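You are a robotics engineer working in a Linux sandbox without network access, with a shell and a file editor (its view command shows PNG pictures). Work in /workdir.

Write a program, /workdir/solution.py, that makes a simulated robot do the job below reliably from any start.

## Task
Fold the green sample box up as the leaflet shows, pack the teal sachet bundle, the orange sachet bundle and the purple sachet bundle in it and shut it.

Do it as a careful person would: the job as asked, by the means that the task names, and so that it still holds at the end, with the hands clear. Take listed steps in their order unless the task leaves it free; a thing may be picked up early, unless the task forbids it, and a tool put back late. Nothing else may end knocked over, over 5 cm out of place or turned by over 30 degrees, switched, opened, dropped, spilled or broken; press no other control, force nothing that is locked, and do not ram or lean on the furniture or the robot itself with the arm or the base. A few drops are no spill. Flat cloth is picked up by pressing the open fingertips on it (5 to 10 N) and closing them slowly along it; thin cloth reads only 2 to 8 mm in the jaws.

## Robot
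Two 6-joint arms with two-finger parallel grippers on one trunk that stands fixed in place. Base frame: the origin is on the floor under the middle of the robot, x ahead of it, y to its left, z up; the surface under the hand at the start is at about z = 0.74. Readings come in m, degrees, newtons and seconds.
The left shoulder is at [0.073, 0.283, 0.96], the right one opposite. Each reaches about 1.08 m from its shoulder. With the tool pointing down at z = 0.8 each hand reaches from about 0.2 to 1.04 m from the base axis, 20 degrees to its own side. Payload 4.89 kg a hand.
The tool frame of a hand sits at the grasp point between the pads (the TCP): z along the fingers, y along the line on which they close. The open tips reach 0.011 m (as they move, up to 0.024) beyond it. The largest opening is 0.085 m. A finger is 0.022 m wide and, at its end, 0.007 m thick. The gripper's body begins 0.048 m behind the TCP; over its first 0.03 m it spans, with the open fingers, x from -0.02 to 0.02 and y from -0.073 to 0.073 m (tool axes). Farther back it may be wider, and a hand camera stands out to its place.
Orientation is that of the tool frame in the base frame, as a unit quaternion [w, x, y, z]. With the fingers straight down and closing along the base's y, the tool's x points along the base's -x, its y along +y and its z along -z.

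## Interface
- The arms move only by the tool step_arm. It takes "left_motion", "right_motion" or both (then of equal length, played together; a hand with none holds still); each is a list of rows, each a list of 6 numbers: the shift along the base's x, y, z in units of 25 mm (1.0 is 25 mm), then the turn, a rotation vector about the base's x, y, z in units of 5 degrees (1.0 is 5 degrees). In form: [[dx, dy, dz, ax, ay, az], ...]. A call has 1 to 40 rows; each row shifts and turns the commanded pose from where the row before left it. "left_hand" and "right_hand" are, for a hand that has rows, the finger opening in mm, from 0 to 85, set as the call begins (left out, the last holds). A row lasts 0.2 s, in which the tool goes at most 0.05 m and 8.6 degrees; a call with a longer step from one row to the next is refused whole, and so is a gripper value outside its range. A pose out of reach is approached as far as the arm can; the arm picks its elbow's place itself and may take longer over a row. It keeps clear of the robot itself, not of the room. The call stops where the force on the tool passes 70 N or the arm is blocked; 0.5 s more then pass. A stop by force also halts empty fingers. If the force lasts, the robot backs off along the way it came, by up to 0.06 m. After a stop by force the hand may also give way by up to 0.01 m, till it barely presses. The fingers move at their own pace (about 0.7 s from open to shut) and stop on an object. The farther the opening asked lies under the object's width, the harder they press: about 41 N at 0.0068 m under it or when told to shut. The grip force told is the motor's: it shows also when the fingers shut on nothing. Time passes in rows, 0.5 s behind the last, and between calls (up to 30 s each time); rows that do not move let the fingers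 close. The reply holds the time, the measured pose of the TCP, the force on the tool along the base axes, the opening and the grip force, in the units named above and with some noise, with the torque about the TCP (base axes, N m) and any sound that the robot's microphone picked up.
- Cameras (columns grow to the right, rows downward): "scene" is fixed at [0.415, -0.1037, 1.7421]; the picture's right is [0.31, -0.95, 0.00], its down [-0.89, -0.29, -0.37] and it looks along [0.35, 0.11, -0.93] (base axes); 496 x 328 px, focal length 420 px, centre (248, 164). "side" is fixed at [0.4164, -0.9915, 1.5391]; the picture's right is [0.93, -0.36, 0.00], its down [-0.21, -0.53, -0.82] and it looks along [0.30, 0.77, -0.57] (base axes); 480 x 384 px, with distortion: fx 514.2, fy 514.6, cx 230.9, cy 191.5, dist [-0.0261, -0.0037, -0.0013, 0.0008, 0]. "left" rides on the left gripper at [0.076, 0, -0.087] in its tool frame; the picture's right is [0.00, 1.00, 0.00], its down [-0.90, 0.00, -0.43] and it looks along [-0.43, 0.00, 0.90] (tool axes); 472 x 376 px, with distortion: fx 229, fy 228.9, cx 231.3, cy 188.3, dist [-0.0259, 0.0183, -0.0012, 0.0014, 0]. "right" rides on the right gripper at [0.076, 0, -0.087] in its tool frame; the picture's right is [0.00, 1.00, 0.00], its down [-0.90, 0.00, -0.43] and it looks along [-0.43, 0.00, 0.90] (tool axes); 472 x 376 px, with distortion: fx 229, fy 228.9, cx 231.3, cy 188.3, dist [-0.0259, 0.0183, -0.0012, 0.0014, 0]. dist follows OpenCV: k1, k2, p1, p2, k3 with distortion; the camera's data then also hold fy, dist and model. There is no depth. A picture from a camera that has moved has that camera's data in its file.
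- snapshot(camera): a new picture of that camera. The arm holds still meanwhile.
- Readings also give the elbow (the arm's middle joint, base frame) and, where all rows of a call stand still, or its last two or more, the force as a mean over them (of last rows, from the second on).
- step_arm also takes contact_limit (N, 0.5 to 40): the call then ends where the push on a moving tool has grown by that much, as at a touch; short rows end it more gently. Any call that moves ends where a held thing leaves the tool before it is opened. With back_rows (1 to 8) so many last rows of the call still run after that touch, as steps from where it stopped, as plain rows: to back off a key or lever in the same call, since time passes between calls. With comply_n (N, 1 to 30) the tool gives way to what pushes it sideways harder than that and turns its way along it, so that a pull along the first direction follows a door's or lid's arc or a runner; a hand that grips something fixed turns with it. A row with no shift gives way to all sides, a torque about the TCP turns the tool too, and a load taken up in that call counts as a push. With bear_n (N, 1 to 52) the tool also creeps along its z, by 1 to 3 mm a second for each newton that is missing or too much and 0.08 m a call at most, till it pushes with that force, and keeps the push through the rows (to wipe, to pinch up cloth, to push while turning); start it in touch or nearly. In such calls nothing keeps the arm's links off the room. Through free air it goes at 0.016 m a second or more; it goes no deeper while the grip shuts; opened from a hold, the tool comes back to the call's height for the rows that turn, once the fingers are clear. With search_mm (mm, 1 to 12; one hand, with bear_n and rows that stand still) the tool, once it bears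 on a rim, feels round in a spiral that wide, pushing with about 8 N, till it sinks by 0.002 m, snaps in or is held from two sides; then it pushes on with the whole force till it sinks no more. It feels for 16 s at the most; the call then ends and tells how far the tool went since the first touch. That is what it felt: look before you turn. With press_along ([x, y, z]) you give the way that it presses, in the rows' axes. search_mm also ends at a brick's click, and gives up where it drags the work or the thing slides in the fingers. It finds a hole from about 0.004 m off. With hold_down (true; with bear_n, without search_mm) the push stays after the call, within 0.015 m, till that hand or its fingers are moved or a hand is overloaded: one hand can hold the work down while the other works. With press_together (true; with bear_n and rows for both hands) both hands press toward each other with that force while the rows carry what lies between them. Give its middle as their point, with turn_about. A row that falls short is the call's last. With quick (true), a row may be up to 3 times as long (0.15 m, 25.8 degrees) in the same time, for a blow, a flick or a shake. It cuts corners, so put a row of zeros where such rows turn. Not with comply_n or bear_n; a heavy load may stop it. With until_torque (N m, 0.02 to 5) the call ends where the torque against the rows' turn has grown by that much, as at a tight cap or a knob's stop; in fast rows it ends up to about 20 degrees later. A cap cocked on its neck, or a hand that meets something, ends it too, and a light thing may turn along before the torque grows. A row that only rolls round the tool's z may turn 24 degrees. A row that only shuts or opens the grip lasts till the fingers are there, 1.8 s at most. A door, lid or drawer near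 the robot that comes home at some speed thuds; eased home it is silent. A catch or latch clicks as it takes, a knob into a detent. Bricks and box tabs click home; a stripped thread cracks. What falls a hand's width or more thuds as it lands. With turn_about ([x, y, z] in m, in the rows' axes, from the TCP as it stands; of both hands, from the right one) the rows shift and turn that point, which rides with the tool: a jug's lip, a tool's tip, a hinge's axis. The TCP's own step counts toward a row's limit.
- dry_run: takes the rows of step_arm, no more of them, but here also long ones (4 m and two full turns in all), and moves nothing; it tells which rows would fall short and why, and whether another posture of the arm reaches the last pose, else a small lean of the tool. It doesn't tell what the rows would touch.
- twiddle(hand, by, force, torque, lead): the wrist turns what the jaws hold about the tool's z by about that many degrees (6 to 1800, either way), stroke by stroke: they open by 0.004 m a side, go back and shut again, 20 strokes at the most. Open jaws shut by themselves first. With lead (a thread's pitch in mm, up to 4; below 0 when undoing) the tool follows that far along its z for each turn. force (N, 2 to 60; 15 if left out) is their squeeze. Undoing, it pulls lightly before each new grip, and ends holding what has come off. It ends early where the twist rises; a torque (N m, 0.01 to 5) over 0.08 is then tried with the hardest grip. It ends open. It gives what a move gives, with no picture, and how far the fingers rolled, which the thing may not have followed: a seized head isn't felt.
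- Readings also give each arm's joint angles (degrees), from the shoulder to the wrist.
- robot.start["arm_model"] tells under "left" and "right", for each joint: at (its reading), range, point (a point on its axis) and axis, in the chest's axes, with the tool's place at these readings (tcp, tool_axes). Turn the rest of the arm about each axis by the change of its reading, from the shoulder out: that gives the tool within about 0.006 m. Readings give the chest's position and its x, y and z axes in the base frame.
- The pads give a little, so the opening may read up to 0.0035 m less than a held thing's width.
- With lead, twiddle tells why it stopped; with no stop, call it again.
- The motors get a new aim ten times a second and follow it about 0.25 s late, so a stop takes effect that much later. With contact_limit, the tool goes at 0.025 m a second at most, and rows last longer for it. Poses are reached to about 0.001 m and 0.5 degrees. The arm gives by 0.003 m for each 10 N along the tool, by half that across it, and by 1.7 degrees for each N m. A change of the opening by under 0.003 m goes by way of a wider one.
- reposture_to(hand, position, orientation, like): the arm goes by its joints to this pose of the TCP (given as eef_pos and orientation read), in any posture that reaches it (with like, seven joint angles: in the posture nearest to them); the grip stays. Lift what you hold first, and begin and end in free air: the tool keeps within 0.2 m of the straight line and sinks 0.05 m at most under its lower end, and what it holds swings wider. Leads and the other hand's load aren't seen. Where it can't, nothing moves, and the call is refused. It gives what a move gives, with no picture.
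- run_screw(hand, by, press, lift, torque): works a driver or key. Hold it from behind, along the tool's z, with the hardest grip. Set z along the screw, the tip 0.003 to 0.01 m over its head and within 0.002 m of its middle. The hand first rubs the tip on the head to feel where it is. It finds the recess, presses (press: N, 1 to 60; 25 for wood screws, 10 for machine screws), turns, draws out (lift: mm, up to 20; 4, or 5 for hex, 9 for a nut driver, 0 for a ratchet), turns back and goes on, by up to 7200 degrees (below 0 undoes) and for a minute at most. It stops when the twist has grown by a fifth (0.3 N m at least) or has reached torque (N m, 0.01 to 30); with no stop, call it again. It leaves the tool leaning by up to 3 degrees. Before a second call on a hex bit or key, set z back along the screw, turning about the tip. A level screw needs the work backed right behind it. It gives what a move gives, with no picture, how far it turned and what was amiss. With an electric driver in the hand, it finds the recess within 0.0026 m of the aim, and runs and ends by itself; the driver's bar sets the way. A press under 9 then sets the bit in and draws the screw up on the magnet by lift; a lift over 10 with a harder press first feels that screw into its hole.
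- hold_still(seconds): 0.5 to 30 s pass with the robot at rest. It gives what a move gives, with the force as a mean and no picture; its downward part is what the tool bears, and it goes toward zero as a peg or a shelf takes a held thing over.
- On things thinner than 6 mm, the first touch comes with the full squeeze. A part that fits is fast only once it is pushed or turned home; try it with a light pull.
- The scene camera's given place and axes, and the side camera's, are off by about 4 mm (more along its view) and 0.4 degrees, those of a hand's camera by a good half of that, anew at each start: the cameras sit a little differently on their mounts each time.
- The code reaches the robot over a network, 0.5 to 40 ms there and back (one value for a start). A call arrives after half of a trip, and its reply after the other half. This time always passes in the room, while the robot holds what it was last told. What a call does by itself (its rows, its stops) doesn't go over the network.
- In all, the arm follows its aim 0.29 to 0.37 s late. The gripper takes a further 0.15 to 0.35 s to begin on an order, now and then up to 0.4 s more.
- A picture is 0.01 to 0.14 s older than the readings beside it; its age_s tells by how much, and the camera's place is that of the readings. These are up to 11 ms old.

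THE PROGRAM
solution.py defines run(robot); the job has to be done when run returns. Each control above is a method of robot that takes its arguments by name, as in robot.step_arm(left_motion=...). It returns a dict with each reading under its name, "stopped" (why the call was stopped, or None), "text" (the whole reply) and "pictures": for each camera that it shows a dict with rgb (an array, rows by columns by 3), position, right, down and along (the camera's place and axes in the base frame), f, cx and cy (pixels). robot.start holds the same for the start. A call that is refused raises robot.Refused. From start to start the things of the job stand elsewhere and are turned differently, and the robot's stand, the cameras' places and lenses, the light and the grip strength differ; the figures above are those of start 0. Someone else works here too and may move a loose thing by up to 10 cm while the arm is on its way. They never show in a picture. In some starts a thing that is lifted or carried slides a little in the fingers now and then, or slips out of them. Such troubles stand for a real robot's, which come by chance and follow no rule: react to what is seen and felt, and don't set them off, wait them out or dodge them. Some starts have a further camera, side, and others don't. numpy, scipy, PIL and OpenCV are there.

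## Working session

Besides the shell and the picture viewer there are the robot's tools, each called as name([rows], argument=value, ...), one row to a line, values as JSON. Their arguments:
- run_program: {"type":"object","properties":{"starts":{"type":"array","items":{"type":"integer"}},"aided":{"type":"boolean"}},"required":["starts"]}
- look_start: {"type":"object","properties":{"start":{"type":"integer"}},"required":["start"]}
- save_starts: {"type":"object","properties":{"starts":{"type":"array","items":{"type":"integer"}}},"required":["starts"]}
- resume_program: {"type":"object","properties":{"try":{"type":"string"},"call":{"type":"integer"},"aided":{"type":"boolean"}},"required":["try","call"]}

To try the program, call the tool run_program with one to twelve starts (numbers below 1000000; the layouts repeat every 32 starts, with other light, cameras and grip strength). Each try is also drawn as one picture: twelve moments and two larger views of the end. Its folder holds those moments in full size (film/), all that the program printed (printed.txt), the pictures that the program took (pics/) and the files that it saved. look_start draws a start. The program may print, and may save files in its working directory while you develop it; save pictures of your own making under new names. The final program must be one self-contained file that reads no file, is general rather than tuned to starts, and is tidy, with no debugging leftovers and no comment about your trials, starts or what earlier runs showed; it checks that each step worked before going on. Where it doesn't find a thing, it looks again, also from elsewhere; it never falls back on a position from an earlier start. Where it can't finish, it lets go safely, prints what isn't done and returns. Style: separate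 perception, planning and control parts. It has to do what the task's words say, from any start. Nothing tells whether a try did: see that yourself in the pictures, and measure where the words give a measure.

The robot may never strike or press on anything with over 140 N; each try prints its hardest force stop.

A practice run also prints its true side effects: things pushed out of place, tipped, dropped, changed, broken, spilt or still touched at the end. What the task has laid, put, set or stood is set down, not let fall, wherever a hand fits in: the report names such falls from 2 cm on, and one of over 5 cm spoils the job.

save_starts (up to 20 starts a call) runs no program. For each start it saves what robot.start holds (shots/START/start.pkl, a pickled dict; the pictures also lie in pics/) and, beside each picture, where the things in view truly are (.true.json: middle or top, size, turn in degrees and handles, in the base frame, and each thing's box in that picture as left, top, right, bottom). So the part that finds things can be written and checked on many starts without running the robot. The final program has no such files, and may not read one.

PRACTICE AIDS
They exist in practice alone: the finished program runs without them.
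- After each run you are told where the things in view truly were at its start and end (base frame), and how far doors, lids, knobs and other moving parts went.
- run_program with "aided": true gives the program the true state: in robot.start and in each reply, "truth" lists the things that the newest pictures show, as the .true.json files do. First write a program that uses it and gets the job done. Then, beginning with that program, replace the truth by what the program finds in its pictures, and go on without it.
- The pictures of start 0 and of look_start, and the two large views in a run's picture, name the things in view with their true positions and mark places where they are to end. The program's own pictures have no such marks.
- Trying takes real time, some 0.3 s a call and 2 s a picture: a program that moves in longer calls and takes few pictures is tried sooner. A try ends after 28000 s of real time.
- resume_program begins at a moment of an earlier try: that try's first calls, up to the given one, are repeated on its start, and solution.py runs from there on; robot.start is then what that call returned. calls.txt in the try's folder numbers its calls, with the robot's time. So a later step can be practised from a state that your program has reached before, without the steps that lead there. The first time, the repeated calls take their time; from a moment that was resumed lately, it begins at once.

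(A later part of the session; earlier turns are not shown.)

run_program(starts=[12,2,22,5,24,7], aided=true)

```text
start 12: the program ran to its end; ended at 148 s after 73 calls; force stops 0; side effects: none; picture: runs/047_start12/film.png
truly, at the start (base frame, m): green sample box middle [0.866, -0.057, 0.741], turned 98.0 degrees; teal sachet bundle middle [0.739, 0.205, 0.751], turned 176.0 degrees; green sample box inside top [0.862, -0.058, 0.743], turned 98.0 degrees; orange sachet bundle middle [1.051, 0.052, 0.751], turned 165.0 degrees; purple sachet bundle middle [0.897, -0.356, 0.751], turned 61.0 degrees; green sample box right lid wing middle [0.694, 0.038, 0.741], turned to 0.0 degrees (shut 90.0, open 0.0); green sample box right inner wall middle [0.84, 0.138, 0.741], turned to -0.0 degrees (shut 90.0, open 0.0); green sample box left lid wing middle [0.725, -0.194, 0.741], turned to 0.0 degrees (shut 90.0, open 0.0); green sample box right back ear middle [0.772, 0.059, 0.741], turned to 0.0 degrees (shut 90.0, open 0.0); green sample box right wall top middle [0.844, 0.108, 0.741], turned to -0.0 degrees (shut 90.0, open 0.0); green sample box left back ear middle [0.805, -0.194, 0.741], turned to 0.0 degrees (shut 90.0, open 0.0); green sample box right outer wall middle [0.848, 0.078, 0.741], turned to -0.0 degrees (shut 90.0, open 0.0); green sample box tuck flap middle [0.637, -0.088, 0.741], turned to -0.0 degrees (shut 90.0, open 0.0); green sample box left inner wall middle [0.892, -0.252, 0.741], turned to 0.0 degrees (shut 90.0, open 0.0); green sample box left wall top middle [0.888, -0.223, 0.741], turned to -0.0 degrees (shut 90.0, open 0.0); green sample box lid middle [0.71, -0.078, 0.741], turned to -0.0 degrees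 (shut 90.0, open 0.0)
truly, at the end (base frame, m): green sample box middle [0.788, 0.094, 0.742], turned 174.0 degrees; teal sachet bundle middle [0.74, 0.379, 0.751], turned 175.0 degrees; green sample box inside top [0.787, 0.09, 0.743], turned 174.0 degrees; orange sachet bundle middle [1.021, 0.24, 0.751], turned 166.0 degrees; purple sachet bundle middle [0.897, -0.356, 0.751], turned 61.0 degrees; green sample box right front ear middle [0.669, 0.184, 0.742], turned to 0.0 degrees (shut 90.0, open 0.0); green sample box lid middle [0.771, -0.062, 0.742], turned to 0.1 degrees (shut 90.0, open 0.0); green sample box right lid wing middle [0.655, -0.05, 0.742], turned to 0.0 degrees (shut 90.0, open 0.0); green sample box tuck flap middle [0.763, -0.135, 0.742], turned to -0.0 degrees (shut 90.0, open 0.0); green sample box front wall middle [0.796, 0.172, 0.742], turned to 0.0 degrees (shut 90.0, open 0.0); green sample box right outer wall middle [0.652, 0.108, 0.741], turned to -0.4 degrees (shut 90.0, open 0.0); green sample box back wall middle [0.779, 0.015, 0.742], turned to -0.0 degrees (shut 90.0, open 0.0); green sample box right back ear middle [0.653, 0.03, 0.742], turned to 0.0 degrees (shut 90.0, open 0.0); green sample box right wall top middle [0.622, 0.111, 0.741], turned to -0.2 degrees (shut 90.0, open 0.0); green sample box right inner wall middle [0.592, 0.114, 0.741], turned to -0.0 degrees (shut 90.0, open 0.0); green sample box left lid wing middle [0.887, -0.075, 0.742], turned to 0.4 degrees (shut 90.0, open 0.0)
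truly, parts that move: green sample box right lid wing turns from 90 (shut) to 0 (open) degrees: 0 at the start, 0 to 0 on the way, 0 at the end; green sample box right inner wall turns from 90 (shut) to 0 (open) degrees: -0 at the start, -0 to -0 on the way, -0 at the end; green sample box left lid wing turns from 90 (shut) to 0 (open) degrees: 0 at the start, 0 to 0.4 on the way, 0.4 at the end; green sample box right back ear turns from 90 (shut) to 0 (open) degrees: 0 at the start, 0 to 0 on the way, 0 at the end; green sample box right wall top turns from 90 (shut) to 0 (open) degrees: -0 at the start, -0.2 to -0 on the way, -0.2 at the end; green sample box left back ear turns from 90 (shut) to 0 (open) degrees: 0 at the start, 0 to 0.1 on the way, 0 at the end; green sample box right outer wall turns from 90 (shut) to 0 (open) degrees: -0 at the start, -0.4 to -0 on the way, -0.4 at the end; green sample box tuck flap turns from 90 (shut) to 0 (open) degrees: -0 at the start, -0 to -0 on the way, -0 at the end
   edge 678.0 {'teal': (array([742., 205.]), array([3., 0.])), 'orange': (array([1057.,   50.]), array([ 6., -2.])), 'purple': (array([ 896., -360.]), array([-1., -4.]))}
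park: the orange bundle is no longer where it was
Not done: folding the box, packing the bundles, shutting the box (the blank cannot be slid to the table's edge)

start 2: the program ran to its end; ended at 757 s after 373 calls; force stops 0; side effects: none; picture: runs/047_start2/film.png
truly, at the start (base frame, m): green sample box middle [0.808, -0.042, 0.741], turned 144.0 degrees; teal sachet bundle middle [0.778, 0.309, 0.751], turned -162.0 degrees; green sample box inside top [0.806, -0.045, 0.743], turned 144.0 degrees; orange sachet bundle middle [0.905, 0.241, 0.751], turned 114.0 degrees; purple sachet bundle middle [0.874, -0.304, 0.751], turned 73.0 degrees; green sample box right inner wall middle [0.65, 0.075, 0.741], turned to 0.0 degrees (shut 90.0, open 0.0); green sample box right wall top middle [0.674, 0.057, 0.741], turned to 0.0 degrees (shut 90.0, open 0.0); green sample box right front ear middle [0.752, 0.096, 0.741], turned to -0.0 degrees (shut 90.0, open 0.0); green sample box right outer wall middle [0.699, 0.039, 0.741], turned to -0.0 degrees (shut 90.0, open 0.0); green sample box right lid wing middle [0.621, -0.099, 0.741], turned to 0.0 degrees (shut 90.0, open 0.0); green sample box right back ear middle [0.66, -0.029, 0.741], turned to 0.0 degrees (shut 90.0, open 0.0); green sample box tuck flap middle [0.672, -0.228, 0.741], turned to -0.0 degrees (shut 90.0, open 0.0); green sample box lid middle [0.715, -0.168, 0.741], turned to -0.0 degrees (shut 90.0, open 0.0); green sample box back wall middle [0.761, -0.106, 0.741], turned to -0.0 degrees (shut 90.0, open 0.0); green sample box front wall middle [0.855, 0.021, 0.741], turned to 0.0 degrees (shut 90.0, open 0.0); green sample box left lid wing middle [0.809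, -0.238, 0.741], turned to 0.0 degrees (shut 90.0, open 0.0)
truly, at the end (base frame, m): green sample box middle [0.64, -0.037, 0.741], turned -91.0 degrees; teal sachet bundle middle [0.641, 0.03, 0.754], turned -180.0 degrees; green sample box inside top [0.644, -0.037, 0.743], turned -91.0 degrees; orange sachet bundle middle [0.645, -0.106, 0.754], turned -180.0 degrees; purple sachet bundle middle [0.646, -0.037, 0.754], turned -1.0 degrees; green sample box tuck flap middle [0.657, -0.037, 0.905], turned to 58.7 degrees (shut 90.0, open 0.0); green sample box right lid wing middle [0.663, -0.136, 0.844], turned to 84.5 degrees (shut 90.0, open 0.0); green sample box left lid wing middle [0.667, 0.062, 0.844], turned to 83.6 degrees (shut 90.0, open 0.0); green sample box lid middle [0.685, -0.038, 0.846], turned to 6.0 degrees (shut 90.0, open 0.0); green sample box right wall top middle [0.638, -0.142, 0.797], turned to 83.3 degrees (shut 90.0, open 0.0); green sample box left wall top middle [0.642, 0.068, 0.797], turned to 87.0 degrees (shut 90.0, open 0.0); green sample box right back ear middle [0.667, -0.142, 0.767], turned to 89.4 degrees (shut 90.0, open 0.0); green sample box right inner wall middle [0.638, -0.138, 0.771], turned to 95.9 degrees (shut 90.0, open 0.0); green sample box right outer wall middle [0.638, -0.145, 0.769], turned to 89.5 degrees (shut 90.0, open 0.0); green sample box left back ear middle [0.671, 0.068, 0.767], turned to 89.4 degrees (shut 90.0, open 0.0); green sample box left outer wall middle [0.642, 0.072, 0.769], turned to 89.5 degrees (shut 90.0, open 0.0)
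truly, parts that move: green sample box right inner wall turns from 90 (shut) to 0 (open) degrees: 0 at the start, 0 to 110 on the way, 95.9 at the end; green sample box right wall top turns from 90 (shut) to 0 (open) degrees: 0 at the start, 0 to 99.3 on the way, 83.3 at the end; green sample box right front ear turns from 90 (shut) to 0 (open) degrees: -0 at the start, -3.9 to 148.8 on the way, 89.4 at the end; green sample box right outer wall turns from 90 (shut) to 0 (open) degrees: -0 at the start, -3.7 to 90.4 on the way, 89.5 at the end; green sample box right lid wing turns from 90 (shut) to 0 (open) degrees: 0 at the start, 0 to 148.1 on the way, 84.5 at the end; green sample box right back ear turns from 90 (shut) to 0 (open) degrees: 0 at the start, -71.7 to 145.3 on the way, 89.4 at the end; green sample box tuck flap turns from 90 (shut) to 0 (open) degrees: -0 at the start, -0 to 117.4 on the way, 58.7 at the end; green sample box lid turns from 90 (shut) to 0 (open) degrees: -0 at the start, -6.6 to 51.2 on the way, 6 at the end
   edge 626.0 {'teal': (array([780., 311.]), array([2., 2.])), 'orange': (array([907., 241.]), array([2., 0.])), 'purple': (array([ 872., -306.]), array([-2., -2.]))}
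Not done: shutting the box (the lid does not stay shut)

start 22: the program ran to its end; ended at 679 s after 341 calls; force stops 0; side effects: none; picture: runs/047_start22/film.png
truly, at the start (base frame, m): green sample box middle [0.752, -0.021, 0.741], turned -67.0 degrees; teal sachet bundle middle [0.996, 0.259, 0.751], turned 124.0 degrees; green sample box inside top [0.756, -0.02, 0.743], turned -67.0 degrees; orange sachet bundle middle [0.826, 0.293, 0.751], turned -156.0 degrees; purple sachet bundle middle [0.91, -0.363, 0.751], turned 117.0 degrees; green sample box left inner wall middle [0.675, 0.16, 0.741], turned to 0.0 degrees (shut 90.0, open 0.0); green sample box left wall top middle [0.686, 0.132, 0.741], turned to 0.0 degrees (shut 90.0, open 0.0); green sample box left front ear middle [0.631, 0.065, 0.741], turned to -0.0 degrees (shut 90.0, open 0.0); green sample box left outer wall middle [0.698, 0.104, 0.741], turned to -0.0 degrees (shut 90.0, open 0.0); green sample box left back ear middle [0.773, 0.126, 0.741], turned to 0.0 degrees (shut 90.0, open 0.0); green sample box right front ear middle [0.731, -0.169, 0.741], turned to -0.0 degrees (shut 90.0, open 0.0); green sample box right inner wall middle [0.829, -0.202, 0.741], turned to 0.0 degrees (shut 90.0, open 0.0); green sample box right wall top middle [0.818, -0.175, 0.741], turned to 0.0 degrees (shut 90.0, open 0.0); green sample box right outer wall middle [0.805, -0.146, 0.741], turned to -0.0 degrees (shut 90.0, open 0.0); green sample box left lid wing middle [0.85, 0.148, 0.741], turned to 0.0 degrees (shut 90.0, open 0.0); green sample box front wall middle [0.679, -0.052, 0.741], turned to 0.0 degrees (shut 90.0, open 0.0)
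truly, at the end (base frame, m): green sample box middle [0.661, -0.052, 0.741], turned -89.0 degrees; teal sachet bundle middle [0.659, 0.019, 0.754], turned -178.0 degrees; green sample box inside top [0.665, -0.052, 0.743], turned -89.0 degrees; orange sachet bundle middle [0.664, -0.126, 0.754], turned -179.0 degrees; purple sachet bundle middle [0.663, -0.055, 0.754], turned -178.0 degrees; green sample box right lid wing middle [0.682, -0.152, 0.841], turned to 82.0 degrees (shut 90.0, open 0.0); green sample box tuck flap middle [0.664, -0.052, 0.889], turned to 87.7 degrees (shut 90.0, open 0.0); green sample box left lid wing middle [0.679, 0.047, 0.841], turned to 84.3 degrees (shut 90.0, open 0.0); green sample box lid middle [0.7, -0.052, 0.845], turned to 12.1 degrees (shut 90.0, open 0.0); green sample box right wall top middle [0.662, -0.158, 0.797], turned to 82.8 degrees (shut 90.0, open 0.0); green sample box left wall top middle [0.659, 0.053, 0.797], turned to 82.4 degrees (shut 90.0, open 0.0); green sample box right inner wall middle [0.662, -0.154, 0.771], turned to 96.3 degrees (shut 90.0, open 0.0); green sample box right outer wall middle [0.662, -0.161, 0.769], turned to 89.5 degrees (shut 90.0, open 0.0); green sample box right back ear middle [0.691, -0.157, 0.767], turned to 89.5 degrees (shut 90.0, open 0.0); green sample box left inner wall middle [0.659, 0.049, 0.771], turned to 96.8 degrees (shut 90.0, open 0.0); green sample box left outer wall middle [0.659, 0.056, 0.769], turned to 89.5 degrees (shut 90.0, open 0.0)
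truly, parts that move: green sample box left inner wall turns from 90 (shut) to 0 (open) degrees: 0 at the start, 0 to 109 on the way, 96.8 at the end; green sample box left wall top turns from 90 (shut) to 0 (open) degrees: 0 at the start, -1 to 99.4 on the way, 82.4 at the end; green sample box left front ear turns from 90 (shut) to 0 (open) degrees: -0 at the start, -3.2 to 148.6 on the way, 89.5 at the end; green sample box left outer wall turns from 90 (shut) to 0 (open) degrees: -0 at the start, -0.1 to 90.4 on the way, 89.5 at the end; green sample box left back ear turns from 90 (shut) to 0 (open) degrees: 0 at the start, -74.1 to 146.7 on the way, 89.5 at the end; green sample box right front ear turns from 90 (shut) to 0 (open) degrees: -0 at the start, -3.2 to 151.4 on the way, 89.5 at the end; green sample box right inner wall turns from 90 (shut) to 0 (open) degrees: 0 at the start, 0 to 109.5 on the way, 96.3 at the end; green sample box right wall top turns from 90 (shut) to 0 (open) degrees: 0 at the start, 0 to 98.9 on the way, 82.8 at the end
   edge 626.0 {'teal': (array([997., 258.]), array([ 1., -1.])), 'orange': (array([829., 294.]), array([3., 1.])), 'purple': (array([ 908., -368.]), array([-2., -5.]))}
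pack: the teal bundle slipped out of the fingers
Not done: shutting the box (the lid does not stay shut)

start 5: the program ran to its end; ended at 690 s after 340 calls; force stops 0; side effects: none; picture: runs/047_start5/film.png
truly, at the start (base frame, m): green sample box middle [0.753, 0.073, 0.742], turned -105.0 degrees; teal sachet bundle middle [0.849, 0.364, 0.751], turned -174.0 degrees; green sample box inside top [0.756, 0.072, 0.743], turned -105.0 degrees; orange sachet bundle middle [0.941, 0.354, 0.751], turned 122.0 degrees; purple sachet bundle middle [0.868, -0.22, 0.751], turned -14.0 degrees; green sample box right inner wall middle [0.702, -0.118, 0.742], turned to 0.0 degrees (shut 90.0, open 0.0); green sample box right front ear middle [0.645, -0.031, 0.742], turned to -0.0 degrees (shut 90.0, open 0.0); green sample box right wall top middle [0.71, -0.089, 0.742], turned to 0.0 degrees (shut 90.0, open 0.0); green sample box right outer wall middle [0.718, -0.059, 0.742], turned to -0.0 degrees (shut 90.0, open 0.0); green sample box right back ear middle [0.795, -0.07, 0.741], turned to 0.0 degrees (shut 90.0, open 0.0); green sample box front wall middle [0.676, 0.093, 0.742], turned to -0.0 degrees (shut 90.0, open 0.0); green sample box left front ear middle [0.71, 0.216, 0.742], turned to -0.0 degrees (shut 90.0, open 0.0); green sample box left inner wall middle [0.803, 0.263, 0.742], turned to -0.0 degrees (shut 90.0, open 0.0); green sample box right lid wing middle [0.875, -0.08, 0.742], turned to 0.0 degrees (shut 90.0, open 0.0); green sample box back wall middle [0.829, 0.053, 0.741], turned to 0.0 degrees (shut 90.0, open 0.0); green sample box left wall top middle [0.795, 0.234, 0.742], turned to -0.0 degrees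 (shut 90.0, open 0.0)
truly, at the end (base frame, m): green sample box middle [0.607, -0.068, 0.741], turned -93.0 degrees; teal sachet bundle middle [0.615, 0.003, 0.754], turned 177.0 degrees; green sample box inside top [0.611, -0.068, 0.743], turned -93.0 degrees; orange sachet bundle middle [0.608, -0.14, 0.754], turned 175.0 degrees; purple sachet bundle middle [0.614, -0.069, 0.754], turned -4.0 degrees; green sample box tuck flap middle [0.613, -0.068, 0.891], turned to 84.7 degrees (shut 90.0, open 0.0); green sample box right lid wing middle [0.622, -0.167, 0.842], turned to 86.5 degrees (shut 90.0, open 0.0); green sample box left lid wing middle [0.633, 0.028, 0.842], turned to 87.9 degrees (shut 90.0, open 0.0); green sample box lid middle [0.647, -0.07, 0.845], turned to 10.2 degrees (shut 90.0, open 0.0); green sample box right wall top middle [0.601, -0.173, 0.797], turned to 85.2 degrees (shut 90.0, open 0.0); green sample box left wall top middle [0.613, 0.037, 0.797], turned to 83.5 degrees (shut 90.0, open 0.0); green sample box right inner wall middle [0.601, -0.169, 0.77], turned to 94.1 degrees (shut 90.0, open 0.0); green sample box right back ear middle [0.63, -0.175, 0.767], turned to 89.4 degrees (shut 90.0, open 0.0); green sample box right outer wall middle [0.601, -0.176, 0.769], turned to 89.5 degrees (shut 90.0, open 0.0); green sample box left outer wall middle [0.613, 0.04, 0.769], turned to 89.5 degrees (shut 90.0, open 0.0); green sample box left inner wall middle [0.613, 0.033, 0.771], turned to 95.7 degrees (shut 90.0, open 0.0)
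truly, parts that move: green sample box right inner wall turns from 90 (shut) to 0 (open) degrees: 0 at the start, 0 to 109.4 on the way, 94.1 at the end; green sample box right front ear turns from 90 (shut) to 0 (open) degrees: -0 at the start, -2.7 to 152.5 on the way, 89.4 at the end; green sample box right wall top turns from 90 (shut) to 0 (open) degrees: 0 at the start, 0 to 99.4 on the way, 85.2 at the end; green sample box right outer wall turns from 90 (shut) to 0 (open) degrees: -0 at the start, -0.1 to 90.4 on the way, 89.5 at the end; green sample box right back ear turns from 90 (shut) to 0 (open) degrees: 0 at the start, -73.8 to 141.5 on the way, 89.4 at the end; green sample box front wall turns from 90 (shut) to 0 (open) degrees: -0 at the start, -0.9 to 135.8 on the way, 85.4 at the end; green sample box left front ear turns from 90 (shut) to 0 (open) degrees: -0 at the start, -2.7 to 146.1 on the way, 89.4 at the end; green sample box left inner wall turns from 90 (shut) to 0 (open) degrees: -0 at the start, -0 to 110.5 on the way, 95.7 at the end
   edge 574.0 {'teal': (array([851., 364.]), array([2., 0.])), 'orange': (array([943., 352.]), array([ 2., -2.])), 'purple': (array([ 863., -222.]), array([-5., -2.]))}
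Not done: shutting the box (the lid does not stay shut)

start 24: the program ran to its end; ended at 913 s after 434 calls; force stops 0; side effects: none; picture: runs/047_start24/film.png
truly, at the start (base frame, m): green sample box middle [0.804, -0.25, 0.741], turned 98.0 degrees; teal sachet bundle middle [0.759, 0.296, 0.751], turned -47.0 degrees; green sample box inside top [0.8, -0.251, 0.743], turned 98.0 degrees; orange sachet bundle middle [0.801, 0.051, 0.751], turned -94.0 degrees; purple sachet bundle middle [1.033, -0.403, 0.751], turned 115.0 degrees; green sample box left lid wing middle [0.665, -0.388, 0.741], turned to 0.0 degrees (shut 90.0, open 0.0); green sample box left back ear middle [0.745, -0.387, 0.741], turned to 0.0 degrees (shut 90.0, open 0.0); green sample box left outer wall middle [0.823, -0.385, 0.741], turned to -0.0 degrees (shut 90.0, open 0.0); green sample box lid middle [0.649, -0.273, 0.741], turned to -0.0 degrees (shut 90.0, open 0.0); green sample box back wall middle [0.725, -0.261, 0.741], turned to -0.0 degrees (shut 90.0, open 0.0); green sample box left wall top middle [0.828, -0.415, 0.741], turned to -0.0 degrees (shut 90.0, open 0.0); green sample box left inner wall middle [0.832, -0.445, 0.741], turned to -0.0 degrees (shut 90.0, open 0.0); green sample box tuck flap middle [0.576, -0.283, 0.741], turned to -0.0 degrees (shut 90.0, open 0.0); green sample box left front ear middle [0.899, -0.365, 0.741], turned to -0.0 degrees (shut 90.0, open 0.0); green sample box front wall middle [0.882, -0.239, 0.741], turned to 0.0 degrees (shut 90.0, open 0.0); green sample box right lid wing middle [0.631, -0.157, 0.741], turned to 0.0 degrees (shut 90.0, open 0.0)
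truly, at the end (base frame, m): green sample box middle [0.679, -0.027, 0.741], turned -90.0 degrees; teal sachet bundle middle [0.693, 0.04, 0.754], turned 0.0 degrees; green sample box inside top [0.683, -0.027, 0.743], turned -90.0 degrees; orange sachet bundle middle [0.694, -0.096, 0.754], turned 1.0 degrees; purple sachet bundle middle [0.693, -0.029, 0.754], turned -180.0 degrees; green sample box tuck flap middle [0.642, -0.027, 0.878], turned to -34.0 degrees (shut 90.0, open 0.0); green sample box left lid wing middle [0.677, 0.071, 0.81], turned to 87.8 degrees (shut 90.0, open 0.0); green sample box right lid wing middle [0.678, -0.125, 0.81], turned to 87.8 degrees (shut 90.0, open 0.0); green sample box left wall top middle [0.678, 0.078, 0.797], turned to 88.8 degrees (shut 90.0, open 0.0); green sample box right wall top middle [0.679, -0.132, 0.797], turned to 84.4 degrees (shut 90.0, open 0.0); green sample box lid middle [0.69, -0.027, 0.826], turned to 54.3 degrees (shut 90.0, open 0.0); green sample box left outer wall middle [0.678, 0.082, 0.769], turned to 89.5 degrees (shut 90.0, open 0.0); green sample box left inner wall middle [0.678, 0.074, 0.77], turned to 90.5 degrees (shut 90.0, open 0.0); green sample box right inner wall middle [0.679, -0.128, 0.77], turned to 94.8 degrees (shut 90.0, open 0.0); green sample box right outer wall middle [0.679, -0.136, 0.769], turned to 89.5 degrees (shut 90.0, open 0.0); green sample box left front ear middle [0.649, 0.078, 0.767], turned to 89.4 degrees (shut 90.0, open 0.0)
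truly, parts that move: green sample box left lid wing turns from 90 (shut) to 0 (open) degrees: 0 at the start, 0 to 147.5 on the way, 87.8 at the end; green sample box left back ear turns from 90 (shut) to 0 (open) degrees: 0 at the start, -76.7 to 150.7 on the way, 89.5 at the end; green sample box left outer wall turns from 90 (shut) to 0 (open) degrees: -0 at the start, -4.8 to 90.4 on the way, 89.5 at the end; green sample box lid turns from 90 (shut) to 0 (open) degrees: -0 at the start, -5.8 to 90.2 on the way, 54.3 at the end; green sample box back wall turns from 90 (shut) to 0 (open) degrees: -0 at the start, -0 to 162 on the way, 89.7 at the end; green sample box left wall top turns from 90 (shut) to 0 (open) degrees: -0 at the start, -0.9 to 98.8 on the way, 88.8 at the end; green sample box left inner wall turns from 90 (shut) to 0 (open) degrees: -0 at the start, -0 to 111 on the way, 90.5 at the end; green sample box tuck flap turns from 90 (shut) to 0 (open) degrees: -0 at the start, -84.5 to 104.4 on the way, -34 at the end
   edge 578.0 {'teal': (array([757., 298.]), array([-2.,  2.])), 'orange': (array([801.,  54.]), array([0., 3.])), 'purple': (array([1034., -406.]), array([ 1., -3.]))}
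park: the orange bundle does not lie where it was set down
   !!!! NET ['lid', 'flap']
Not done: shutting the box (the lid does not stay shut)

start 7: the program ran to its end; ended at 706 s after 337 calls; force stops 0; side effects: none; picture: runs/047_start7/film.png
truly, at the start (base frame, m): green sample box middle [0.771, 0.015, 0.741], turned -47.0 degrees; teal sachet bundle middle [0.776, 0.346, 0.751], turned -123.0 degrees; green sample box inside top [0.774, 0.018, 0.743], turned -47.0 degrees; orange sachet bundle middle [0.671, 0.303, 0.751], turned 81.0 degrees; purple sachet bundle middle [0.785, -0.318, 0.751], turned -79.0 degrees; green sample box left inner wall middle [0.637, 0.159, 0.741], turned to 0.0 degrees (shut 90.0, open 0.0); green sample box left wall top middle [0.657, 0.138, 0.741], turned to -0.0 degrees (shut 90.0, open 0.0); green sample box left outer wall middle [0.678, 0.115, 0.741], turned to -0.0 degrees (shut 90.0, open 0.0); green sample box left back ear middle [0.741, 0.161, 0.741], turned to 0.0 degrees (shut 90.0, open 0.0); green sample box left lid wing middle [0.806, 0.208, 0.741], turned to 0.0 degrees (shut 90.0, open 0.0); green sample box left front ear middle [0.627, 0.056, 0.741], turned to -0.0 degrees (shut 90.0, open 0.0); green sample box front wall middle [0.713, -0.038, 0.741], turned to 0.0 degrees (shut 90.0, open 0.0); green sample box right front ear middle [0.801, -0.131, 0.741], turned to -0.0 degrees (shut 90.0, open 0.0); green sample box back wall middle [0.829, 0.069, 0.741], turned to -0.0 degrees (shut 90.0, open 0.0); green sample box lid middle [0.885, 0.122, 0.741], turned to -0.0 degrees (shut 90.0, open 0.0); green sample box right outer wall middle [0.863, -0.084, 0.741],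 turned to -0.0 degrees (shut 90.0, open 0.0)
truly, at the end (base frame, m): green sample box middle [0.675, -0.052, 0.741], turned -87.0 degrees; teal sachet bundle middle [0.686, 0.018, 0.754], turned -177.0 degrees; green sample box inside top [0.679, -0.052, 0.743], turned -87.0 degrees; orange sachet bundle middle [0.693, -0.118, 0.754], turned 3.0 degrees; purple sachet bundle middle [0.689, -0.048, 0.754], turned 3.0 degrees; green sample box tuck flap middle [0.625, -0.055, 0.87], turned to -6.3 degrees (shut 90.0, open 0.0); green sample box right lid wing middle [0.677, -0.15, 0.809], turned to 87.8 degrees (shut 90.0, open 0.0); green sample box left lid wing middle [0.667, 0.045, 0.809], turned to 87.8 degrees (shut 90.0, open 0.0); green sample box right wall top middle [0.68, -0.157, 0.797], turned to 82.4 degrees (shut 90.0, open 0.0); green sample box left wall top middle [0.669, 0.053, 0.797], turned to 82.6 degrees (shut 90.0, open 0.0); green sample box lid middle [0.684, -0.052, 0.825], turned to 53.6 degrees (shut 90.0, open 0.0); green sample box right front ear middle [0.65, -0.159, 0.768], turned to 89.4 degrees (shut 90.0, open 0.0); green sample box right inner wall middle [0.68, -0.154, 0.771], turned to 96.8 degrees (shut 90.0, open 0.0); green sample box right outer wall middle [0.68, -0.161, 0.769], turned to 89.5 degrees (shut 90.0, open 0.0); green sample box left front ear middle [0.64, 0.051, 0.768], turned to 89.4 degrees (shut 90.0, open 0.0); green sample box left inner wall middle [0.669, 0.049, 0.771], turned to 96.6 degrees (shut 90.0, open 0.0)
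truly, parts that move: green sample box left inner wall turns from 90 (shut) to 0 (open) degrees: 0 at the start, 0 to 110.7 on the way, 96.6 at the end; green sample box left wall top turns from 90 (shut) to 0 (open) degrees: -0 at the start, -0.9 to 99 on the way, 82.6 at the end; green sample box left outer wall turns from 90 (shut) to 0 (open) degrees: -0 at the start, -0.1 to 90.4 on the way, 89.5 at the end; green sample box left back ear turns from 90 (shut) to 0 (open) degrees: 0 at the start, -74.7 to 145.9 on the way, 89.6 at the end; green sample box left lid wing turns from 90 (shut) to 0 (open) degrees: 0 at the start, 0 to 148.7 on the way, 87.8 at the end; green sample box left front ear turns from 90 (shut) to 0 (open) degrees: -0 at the start, -3.1 to 148.2 on the way, 89.4 at the end; green sample box front wall turns from 90 (shut) to 0 (open) degrees: 0 at the start, -0.2 to 136 on the way, 88.8 at the end; green sample box right front ear turns from 90 (shut) to 0 (open) degrees: -0 at the start, -3.1 to 152.7 on the way, 89.4 at the end
   edge 578.0 {'teal': (array([775., 349.]), array([-1.,  3.])), 'orange': (array([671., 301.]), array([ 0., -2.])), 'purple': (array([ 780., -315.]), array([-5.,  3.]))}
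Not done: shutting the box (the lid does not stay shut)
```

```bash
cd /workdir; for s in 2 22 5 24 7; do echo "=== $s"; grep -A14 "flap pinched" runs/047_start$s/log.txt | tail -12 | sed 's/ FL .*FR/ FR/; s/ sp[0-9]*$//; s/ cpu.*//' | cut -c1-170; done
```

```text
=== 2
#348 710s flap pinched 3.0 d[ 0.7 -2.6  0.5] yaw0 t0 front=90 back=83 lw=84 rw=85 FR [-0.1 -0.3  0. ]
#350 718s flap bent d[ 1.7 -1.6  1.5] yaw0 t0 front=89 back=82 lid=-5 flap=106 rw=85 FR [-1.9 -3.2  0.1]
#359 728S LOOK [697.6 -16.6] -91.0 err[ 0.7 -0.9] 0.2 ov0.65 front=90/90? back=82/82? flap=54/56 lw=85/84 rw=89/85
#362 738s leaning d[ 0.4 -1.6 -0.5] yaw-0 t0 front=90 back=91 lid=8 flap=106 lw=84 rw=85 FR [-0.7  1.8  6. ]
#363 740s wedged d[ -0.2 -26.6  -0.5] yaw-0 t0 front=90 back=91 lid=-5 flap=117 lw=84 rw=85 FR [-0.7  1.7  6.5]
   #364 STOP stopped in row 11 (right hand): the held thing left the tool; the commanded pose is now th
#365 744s flap in d[ -1.7 -52.6  11.5] yaw-0 t13 front=90 back=87 lid=51 flap=95 lw=88 rw=88 FR [ 6.3 -3.4 17.8]
#366 746s released d[ -1.7 -55.6  -0.5] yaw-0 t0 front=90 back=91 lid=-4 flap=100 lw=84 rw=85 FR [ 4.   9.9 31.1]
#368 752s down d[ -2.7 -56.6  -0.5] yaw-0 t0 front=90 back=91 lid=-4 flap=109 lw=84 rw=85 FR [ 4.1  5.2 51.7]
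#369 754s lifted d[ -2.4 -73.6  10.5] yaw-0 t4 front=90 back=91 lid=-4 flap=110 lw=84 rw=85 FR [-0.9 -0.  -0.9]
#373 757S LOOK [640.9 -37. ] -91.2 err[-0.3 -0.9] 0.2 ov0.81 front=91/90? back=91/91? lid=5/6 flap=55/59 lw=83/84 rw=89/84
Not done: shutting the box (the lid does not stay shut)
=== 22
#308 625s flap bent d[-1.8  0.8  0.5] yaw1 t1 front=91 back=82 lid=-5 flap=106 rw=82 FR [-0.8 -2.8  0.1]
#317 635S LOOK [687.  -34.6] -88.0 err[-0.9  1.1] 0.1 ov0.65 front=93/91? back=82/82? flap=56/58 lw=83/84 rw=85/82
#321 645s pinched 2.9 d[-1.5  2.1  0.5] yaw0 t0 front=91 back=82 FR [-0.  -0.3  1.4]
#328 651S LOOK [704.4 -34.8] -89.7 err[-0.8  1.3] 0.0 ov0.65 front=93/91? back=82/83? flap=57/58 lw=84/84 rw=85/82
#331 662s leaning d[-0.9 -2.4 -0.5] yaw-0 t0 front=91 back=91 lid=9 flap=109 lw=84 rw=82 FR [-0.1  1.9  5. ]
#332 663s wedged d[ -1.  -27.4  -0.5] yaw-0 t0 front=91 back=91 lid=-4 flap=120 lw=84 rw=82 FR [-0.2  1.9  4.7]
#333 667s flap in d[ -1.  -32.4  -0.5] yaw-0 t0 front=91 back=91 lid=39 flap=134 lw=87 rw=87 FR [ 1.7 -0.4 11.2]
#334 669s released d[ -1.1 -56.4  -0.5] yaw-0 t0 front=91 back=91 lid=4 flap=143 lw=84 rw=82 FR [-1.9  4.6 17.1]
#336 675s down d[ -1.1 -56.4   0.5] yaw-0 t1 front=91 back=91 lid=6 flap=144 lw=84 rw=82 FR [ 4.2  0.4 49.2]
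#337 677s lifted d[ -1.2 -68.4  10.5] yaw-0 t4 front=91 back=91 lid=6 flap=144 lw=84 rw=82 FR [ 0.2  0.1 -1.6]
#341 679S LOOK [659.3 -53.5] -89.5 err[-1.1  1.4] 0.3 ov0.80 front=93/91? back=90/91? lid=13/12 flap=85/88 lw=84/84 rw=84/82
Not done: shutting the box (the lid does not stay shut)
=== 5
#316 643s flap pinched 2.8 d[-0.3  0.1 -0.5] yaw-0 t0 front=86 back=86 lw=88 rw=87 FR [-0.3 -0.  -0.1]
#318 651s flap bent d[-0.4  2.1  0.5] yaw1 t0 front=86 lid=-3 flap=104 lw=88 rw=87 FR [-0.7 -2.   2.2]
#327 661S LOOK [648.4 -42.5] -92.8 err[-0.5  0.6] 0.1 ov0.65 front=86/86? back=82/83? flap=55/57 lw=88/88 rw=88/87
#330 672s leaning d[-0.5 -0.4 -0.5] yaw-0 t0 front=86 back=91 lid=12 flap=106 lw=88 rw=87 FR [0.3 0.8 6.6]
#331 674s wedged d[ -0.8 -34.5   0.5] yaw-0 t0 front=86 back=91 lid=-5 flap=127 lw=88 rw=87 FR [0.7 1.2 3.1]
#332 677s flap in d[ -0.7 -37.5  -0.5] yaw-0 t0 front=85 back=91 lid=40 flap=135 lw=88 rw=87 FR [-0.2  0.5  9. ]
#333 680s released d[ -2.7 -57.6  -0.5] yaw-0 t0 front=85 back=91 flap=140 lw=88 rw=87 FR [ 0.3  9.1 24.2]
#335 685s down d[ -2.7 -57.6  -0.5] yaw-0 t0 front=85 back=91 lid=3 flap=141 lw=88 rw=87 FR [ 5.4  2.8 57.3]
#336 687s lifted d[ -1.  -72.5   8.5] yaw-0 t4 front=85 back=91 lid=4 flap=143 lw=88 rw=87 FR [-0.7 -0.2 -2.2]
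#340 690S LOOK [606.4 -68.7] -93.5 err[-0.7  0.5] 0.3 ov0.84 front=86/85? back=92/91? lid=8/10 flap=84/85 lw=88/88 rw=88/86
Not done: shutting the box (the lid does not stay shut)
=== 24
#407 858s flap bent d[2.4 3.3 0.5] yaw-0 t0 front=90 back=83 lid=-3 flap=104 rw=83 FR [-5.6 -1.9  2. ]
#420 875S LOOK [663.8 -28.9] -89.9 err[-1.  -2.1] 0.1 ov0.67 front=88/90? back=82/83? flap=58/57 lw=86/83 rw=89/83
#423 892s leaning d[ -1.  -14.8   0.5] yaw-0 t0 front=90 back=91 flap=64 lw=83 rw=83 FR [-0.9 -0.3 -0.5]
#424 894s wedged d[ -1.  -34.8   0.5] yaw-0 t0 front=90 back=91 lid=-6 flap=60 lw=83 rw=83 FR [0.6 1.1 2.6]
#425 898s flap in d[ -1.  -34.8   7.5] yaw-0 t8 front=90 back=91 lid=45 flap=72 lw=88 rw=88 FR [ 3.3 -3.1 22.9]
#426 900s released d[ -2.  -28.8  24.5] yaw-0 t28 front=90 back=91 lid=59 flap=25 lw=88 rw=88 FR [ 1.4  8.2 26.7]
#428 907s down d[-1.9  7.2 -0.5] yaw-0 t0 front=91 back=90 lid=90 flap=-84 lw=89 rw=89 FR [ 0.4 -2.1  5.4]
   #429 STOP stopped in row 4 (right hand): the held thing left the tool; the commanded pose is now the
#430 910s lifted d[-2.9 15.2 -0.5] yaw-0 t0 front=91 back=90 lid=69 flap=-47 lw=88 rw=88 FR [ 0.4 -0.2  1.1]
#434 913S LOOK [679.2 -27.7] -89.8 err[-0.7 -0.5] 0.0 ov0.80 front=87/91? back=89/90? lid=122/54 flap=90/-34 lw=88/88 rw=91/88
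   !!!! NET ['lid', 'flap']
Not done: shutting the box (the lid does not stay shut)
=== 7
#309 645s flap pinched 2.6 d[0.2 0.8 0.5] yaw1 t0 front=89 back=84 lw=84 rw=85 FR [-0.1  0.2  0.1]
#311 653s flap bent d[1.2 0.7 0.5] yaw1 t0 front=89 lid=-5 flap=106 lw=84 rw=85 FR [-2.8 -1.7  2.8]
#324 672S LOOK [646.  -48.3] -87.9 err[-0.3 -0.4] 0.3 ov0.67 front=90/89? back=82/82? flap=70/58 lw=85/84 rw=89/85
#327 687s leaning d[-0.   8.  26.5] yaw-0 t32 front=89 back=83 lid=72 flap=35 lw=88 rw=88 FR [-0.5 -0.1  3.7]
#328 689s wedged d[ 0.1 11.  30.5] yaw-0 t37 front=89 lid=86 flap=5 lw=88 rw=88 FR [-0.3 -0.6  4.6]
#329 693s flap in d[-1.  35.  -0.5] yaw-0 t0 front=89 lid=78 flap=9 lw=88 rw=88 FR [-0.4 -0.3  1.6]
#330 695s released d[-2.  36.1 -0.5] yaw-0 t0 front=89 back=91 lid=81 flap=-43 lw=89 rw=89 FR [-1.  -1.   2.4]
#332 701s down d[-2.  36.1 -0.5] yaw-0 t0 front=89 back=91 lid=89 flap=-50 lw=89 rw=89 FR [ 0.5 -2.6  8.4]
#333 703s lifted d[-2.1 31.1 -0.5] yaw-0 t0 front=89 back=91 lid=71 flap=-34 lw=88 rw=88 FR [0.7 0.1 0.7]
#337 706S LOOK [674.1 -52.7] -87.3 err[-0.8  0.6] 0.3 ov0.88 front=90/89? back=92/91? lid=53/54 flap=-7/-6 lw=85/88 rw=90/88
Not done: shutting the box (the lid does not stay shut)
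```

```bash
cd /workdir; for s in 2 22 5 24 7; do echo "=== $s"; grep -E "b bent|nudged|opened|seated|click|squeezed 1" runs/047_start$s/log.txt | sed -E 's/ FL .*FR/ FR/; s/ sp[0-9]*$//; s/ cpu.*//; s/ [lr][fb]e=[-0-9]+//g; s/^#[0-9]+ [0-9]+s //' | cut -c1-110; done | head -70
```

```text
=== 2
b bent [ 0.5  0.6 -2.5] d[ 0.8 -3.6 -0.5] yaw-1 t0 front=64 back=161 lid=-5 FR [-1.6 -1.6 24.8]
nudged d[ 0.5  0.1 -0.5] yaw-0 t0 front=70 back=93 lid=12 FR [1.4 1.9 0.5]
nudged d[-0.8  1.5 -0.5] yaw-0 t0 front=72 back=93 lid=12 FR [ 2.3 -3.6 35.7]
opened d[ 1.3 -0.2  0.5] yaw-0 t0 front=89 back=86 ro=90 rt=80 ri=99 FR [0.1 0.1 0.5]
   #212 TEXT heard: click
seated d[ 1.3 -0.2  0.5] yaw-0 t0 front=89 back=86 ro=90 rt=81 ri=98 FR [1.8 0.5 0.7]
opened d[ 1.6 -0.2  0.5] yaw-0 t0 front=89 lo=90 lt=78 li=101 FR [ 0.9 -0.1  3. ]
   #243 TEXT heard: click
seated d[ 1.6 -0.2  0.5] yaw-0 t0 front=89 lo=90 lt=82 li=98 FR [-1.1 -1.2  1.1]
=== 22
b bent [-0.7 -0.3 -2.6] d[-0.7 -2.  -0.5] yaw-1 t0 front=62 back=161 lid=-5 FR [ 1.1 -2.7 26. ]
nudged d[ 0.5  1.8 -0.5] yaw-1 t0 front=70 back=93 lid=12 FR [ 0.1  2.  -0.7]
nudged d[-1.7  1.6 -0.5] yaw-1 t0 front=72 back=93 lid=12 FR [ 1.2 -1.7 34.7]
opened d[-0.9  0.6 -0.5] yaw-0 t0 front=89 back=87 ro=90 rt=79 ri=100 FR [-0.2 -0.1  0.1]
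   #152 TEXT heard: click
seated d[-0.9  0.6  0.5] yaw-0 t0 front=89 back=87 ro=90 rt=81 ri=98 FR [-0.  -0.7  0.9]
squeezed 19.6 d[-2.8 -0.1  0.5] yaw-0 t0 front=89 lo=89 lt=87 li=78 FR [-4.6  0.7 -0.5]
   #184 TEXT heard: click
opened d[-0.8 -0.2  0.5] yaw-0 t0 front=89 lo=90 lt=80 li=99 FR [-0.4  0.2 -0.3]
seated d[-0.8 -0.2  0.5] yaw-0 t0 front=89 lo=90 lt=81 li=98 FR [0.2 1.  0. ]
=== 5
b bent [ 0.1  0.1 -3.2] d[-0.4 -4.  -0.5] yaw-1 t0 front=62 back=161 lid=-5 FR [-0.4 -0.2 25.9]
nudged d[ 0.8  1.7 -0.5] yaw1 t0 front=72 back=93 lid=13 FR [0.8 2.6 0.1]
nudged d[-1.   1.6 -0.5] yaw0 t0 front=70 back=93 lid=12 FR [ 2.2 -2.8 35.9]
opened d[ 2.1 -0.2  0.5] yaw-1 t0 front=88 back=86 ro=90 rt=80 ri=99 FR [ 0.4 -0.2  0.2]
   #180 TEXT heard: click
seated d[ 2.1 -0.2  0.5] yaw-1 t0 front=88 back=86 ro=90 rt=83 ri=96 FR [ 0.8  0.6 -0.3]
opened d[ 2.   0.9 -0.5] yaw-0 t0 front=89 lo=90 lt=78 li=101 FR [ 0.8 -0.4  2.8]
   #211 TEXT heard: click
seated d[2.  0.9 0.5] yaw-0 t0 front=89 lo=90 lt=81 li=98 FR [0.1 0.3 0. ]
=== 24
b bent [-0.7  2.  -4. ] d[ 0.2 -2.5 -0.5] yaw-1 t0 front=61 back=162 lid=-6 FR [ 4.  -0.3 28.9]
nudged d[ 0.8 -0.2 -0.5] yaw-0 t0 front=73 back=93 lid=11 FR [-0.2  2.7  0.2]
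nudged d[-0.1  0.  -0.5] yaw-0 t0 front=73 back=93 lid=12 FR [ 1.4 -3.4 34.2]
opened d[0.2 1.  0.5] yaw-0 t0 front=89 back=87 ro=90 rt=80 ri=99 FR [ 0.5 -0.9  0.5]
   #268 TEXT heard: click
seated d[0.2 1.  0.5] yaw-0 t0 front=89 back=87 ro=90 rt=83 ri=96 FR [ 0.3 -0.3  0.3]
opened d[1.8 0.2 0.5] yaw-0 t0 front=89 lo=90 lt=78 li=101 FR [1.1 0.1 2.3]
   #300 TEXT heard: click
seated d[1.8 0.2 0.5] yaw-0 t0 front=89 lo=90 lt=81 li=98 FR [-0.  -1.2  1.1]
=== 7
b bent [-0.5  1.  -3. ] d[ 0.7 -2.1 -0.5] yaw-1 t0 front=62 back=161 lid=-5 FR [ 1.2 -1.7 25.6]
nudged d[ 0.1  1.6 -0.5] yaw0 t0 front=71 back=93 lid=13 FR [0.4 1.6 0.7]
nudged d[-0.1  1.5 -0.5] yaw0 t0 front=70 back=93 lid=11 FR [ 1.1 -3.6 35.3]
opened d[3.  0.2 0.5] yaw-0 t0 front=89 back=87 ro=90 rt=80 ri=99 FR [0.5 0.1 0.6]
   #170 TEXT heard: click
seated d[3.  0.2 0.5] yaw-0 t0 front=89 back=87 ro=90 rt=81 ri=98 FR [0.2 0.2 0.4]
opened d[-0.1 -0.4 -0.5] yaw0 t0 front=88 lo=90 lt=79 li=100 FR [1.4 0.8 2. ]
   #202 TEXT heard: click
seated d[-1.1 -0.3  0.5] yaw0 t0 front=89 lo=90 lt=81 li=98 FR [ 0.2 -0.6 -0.2]
```

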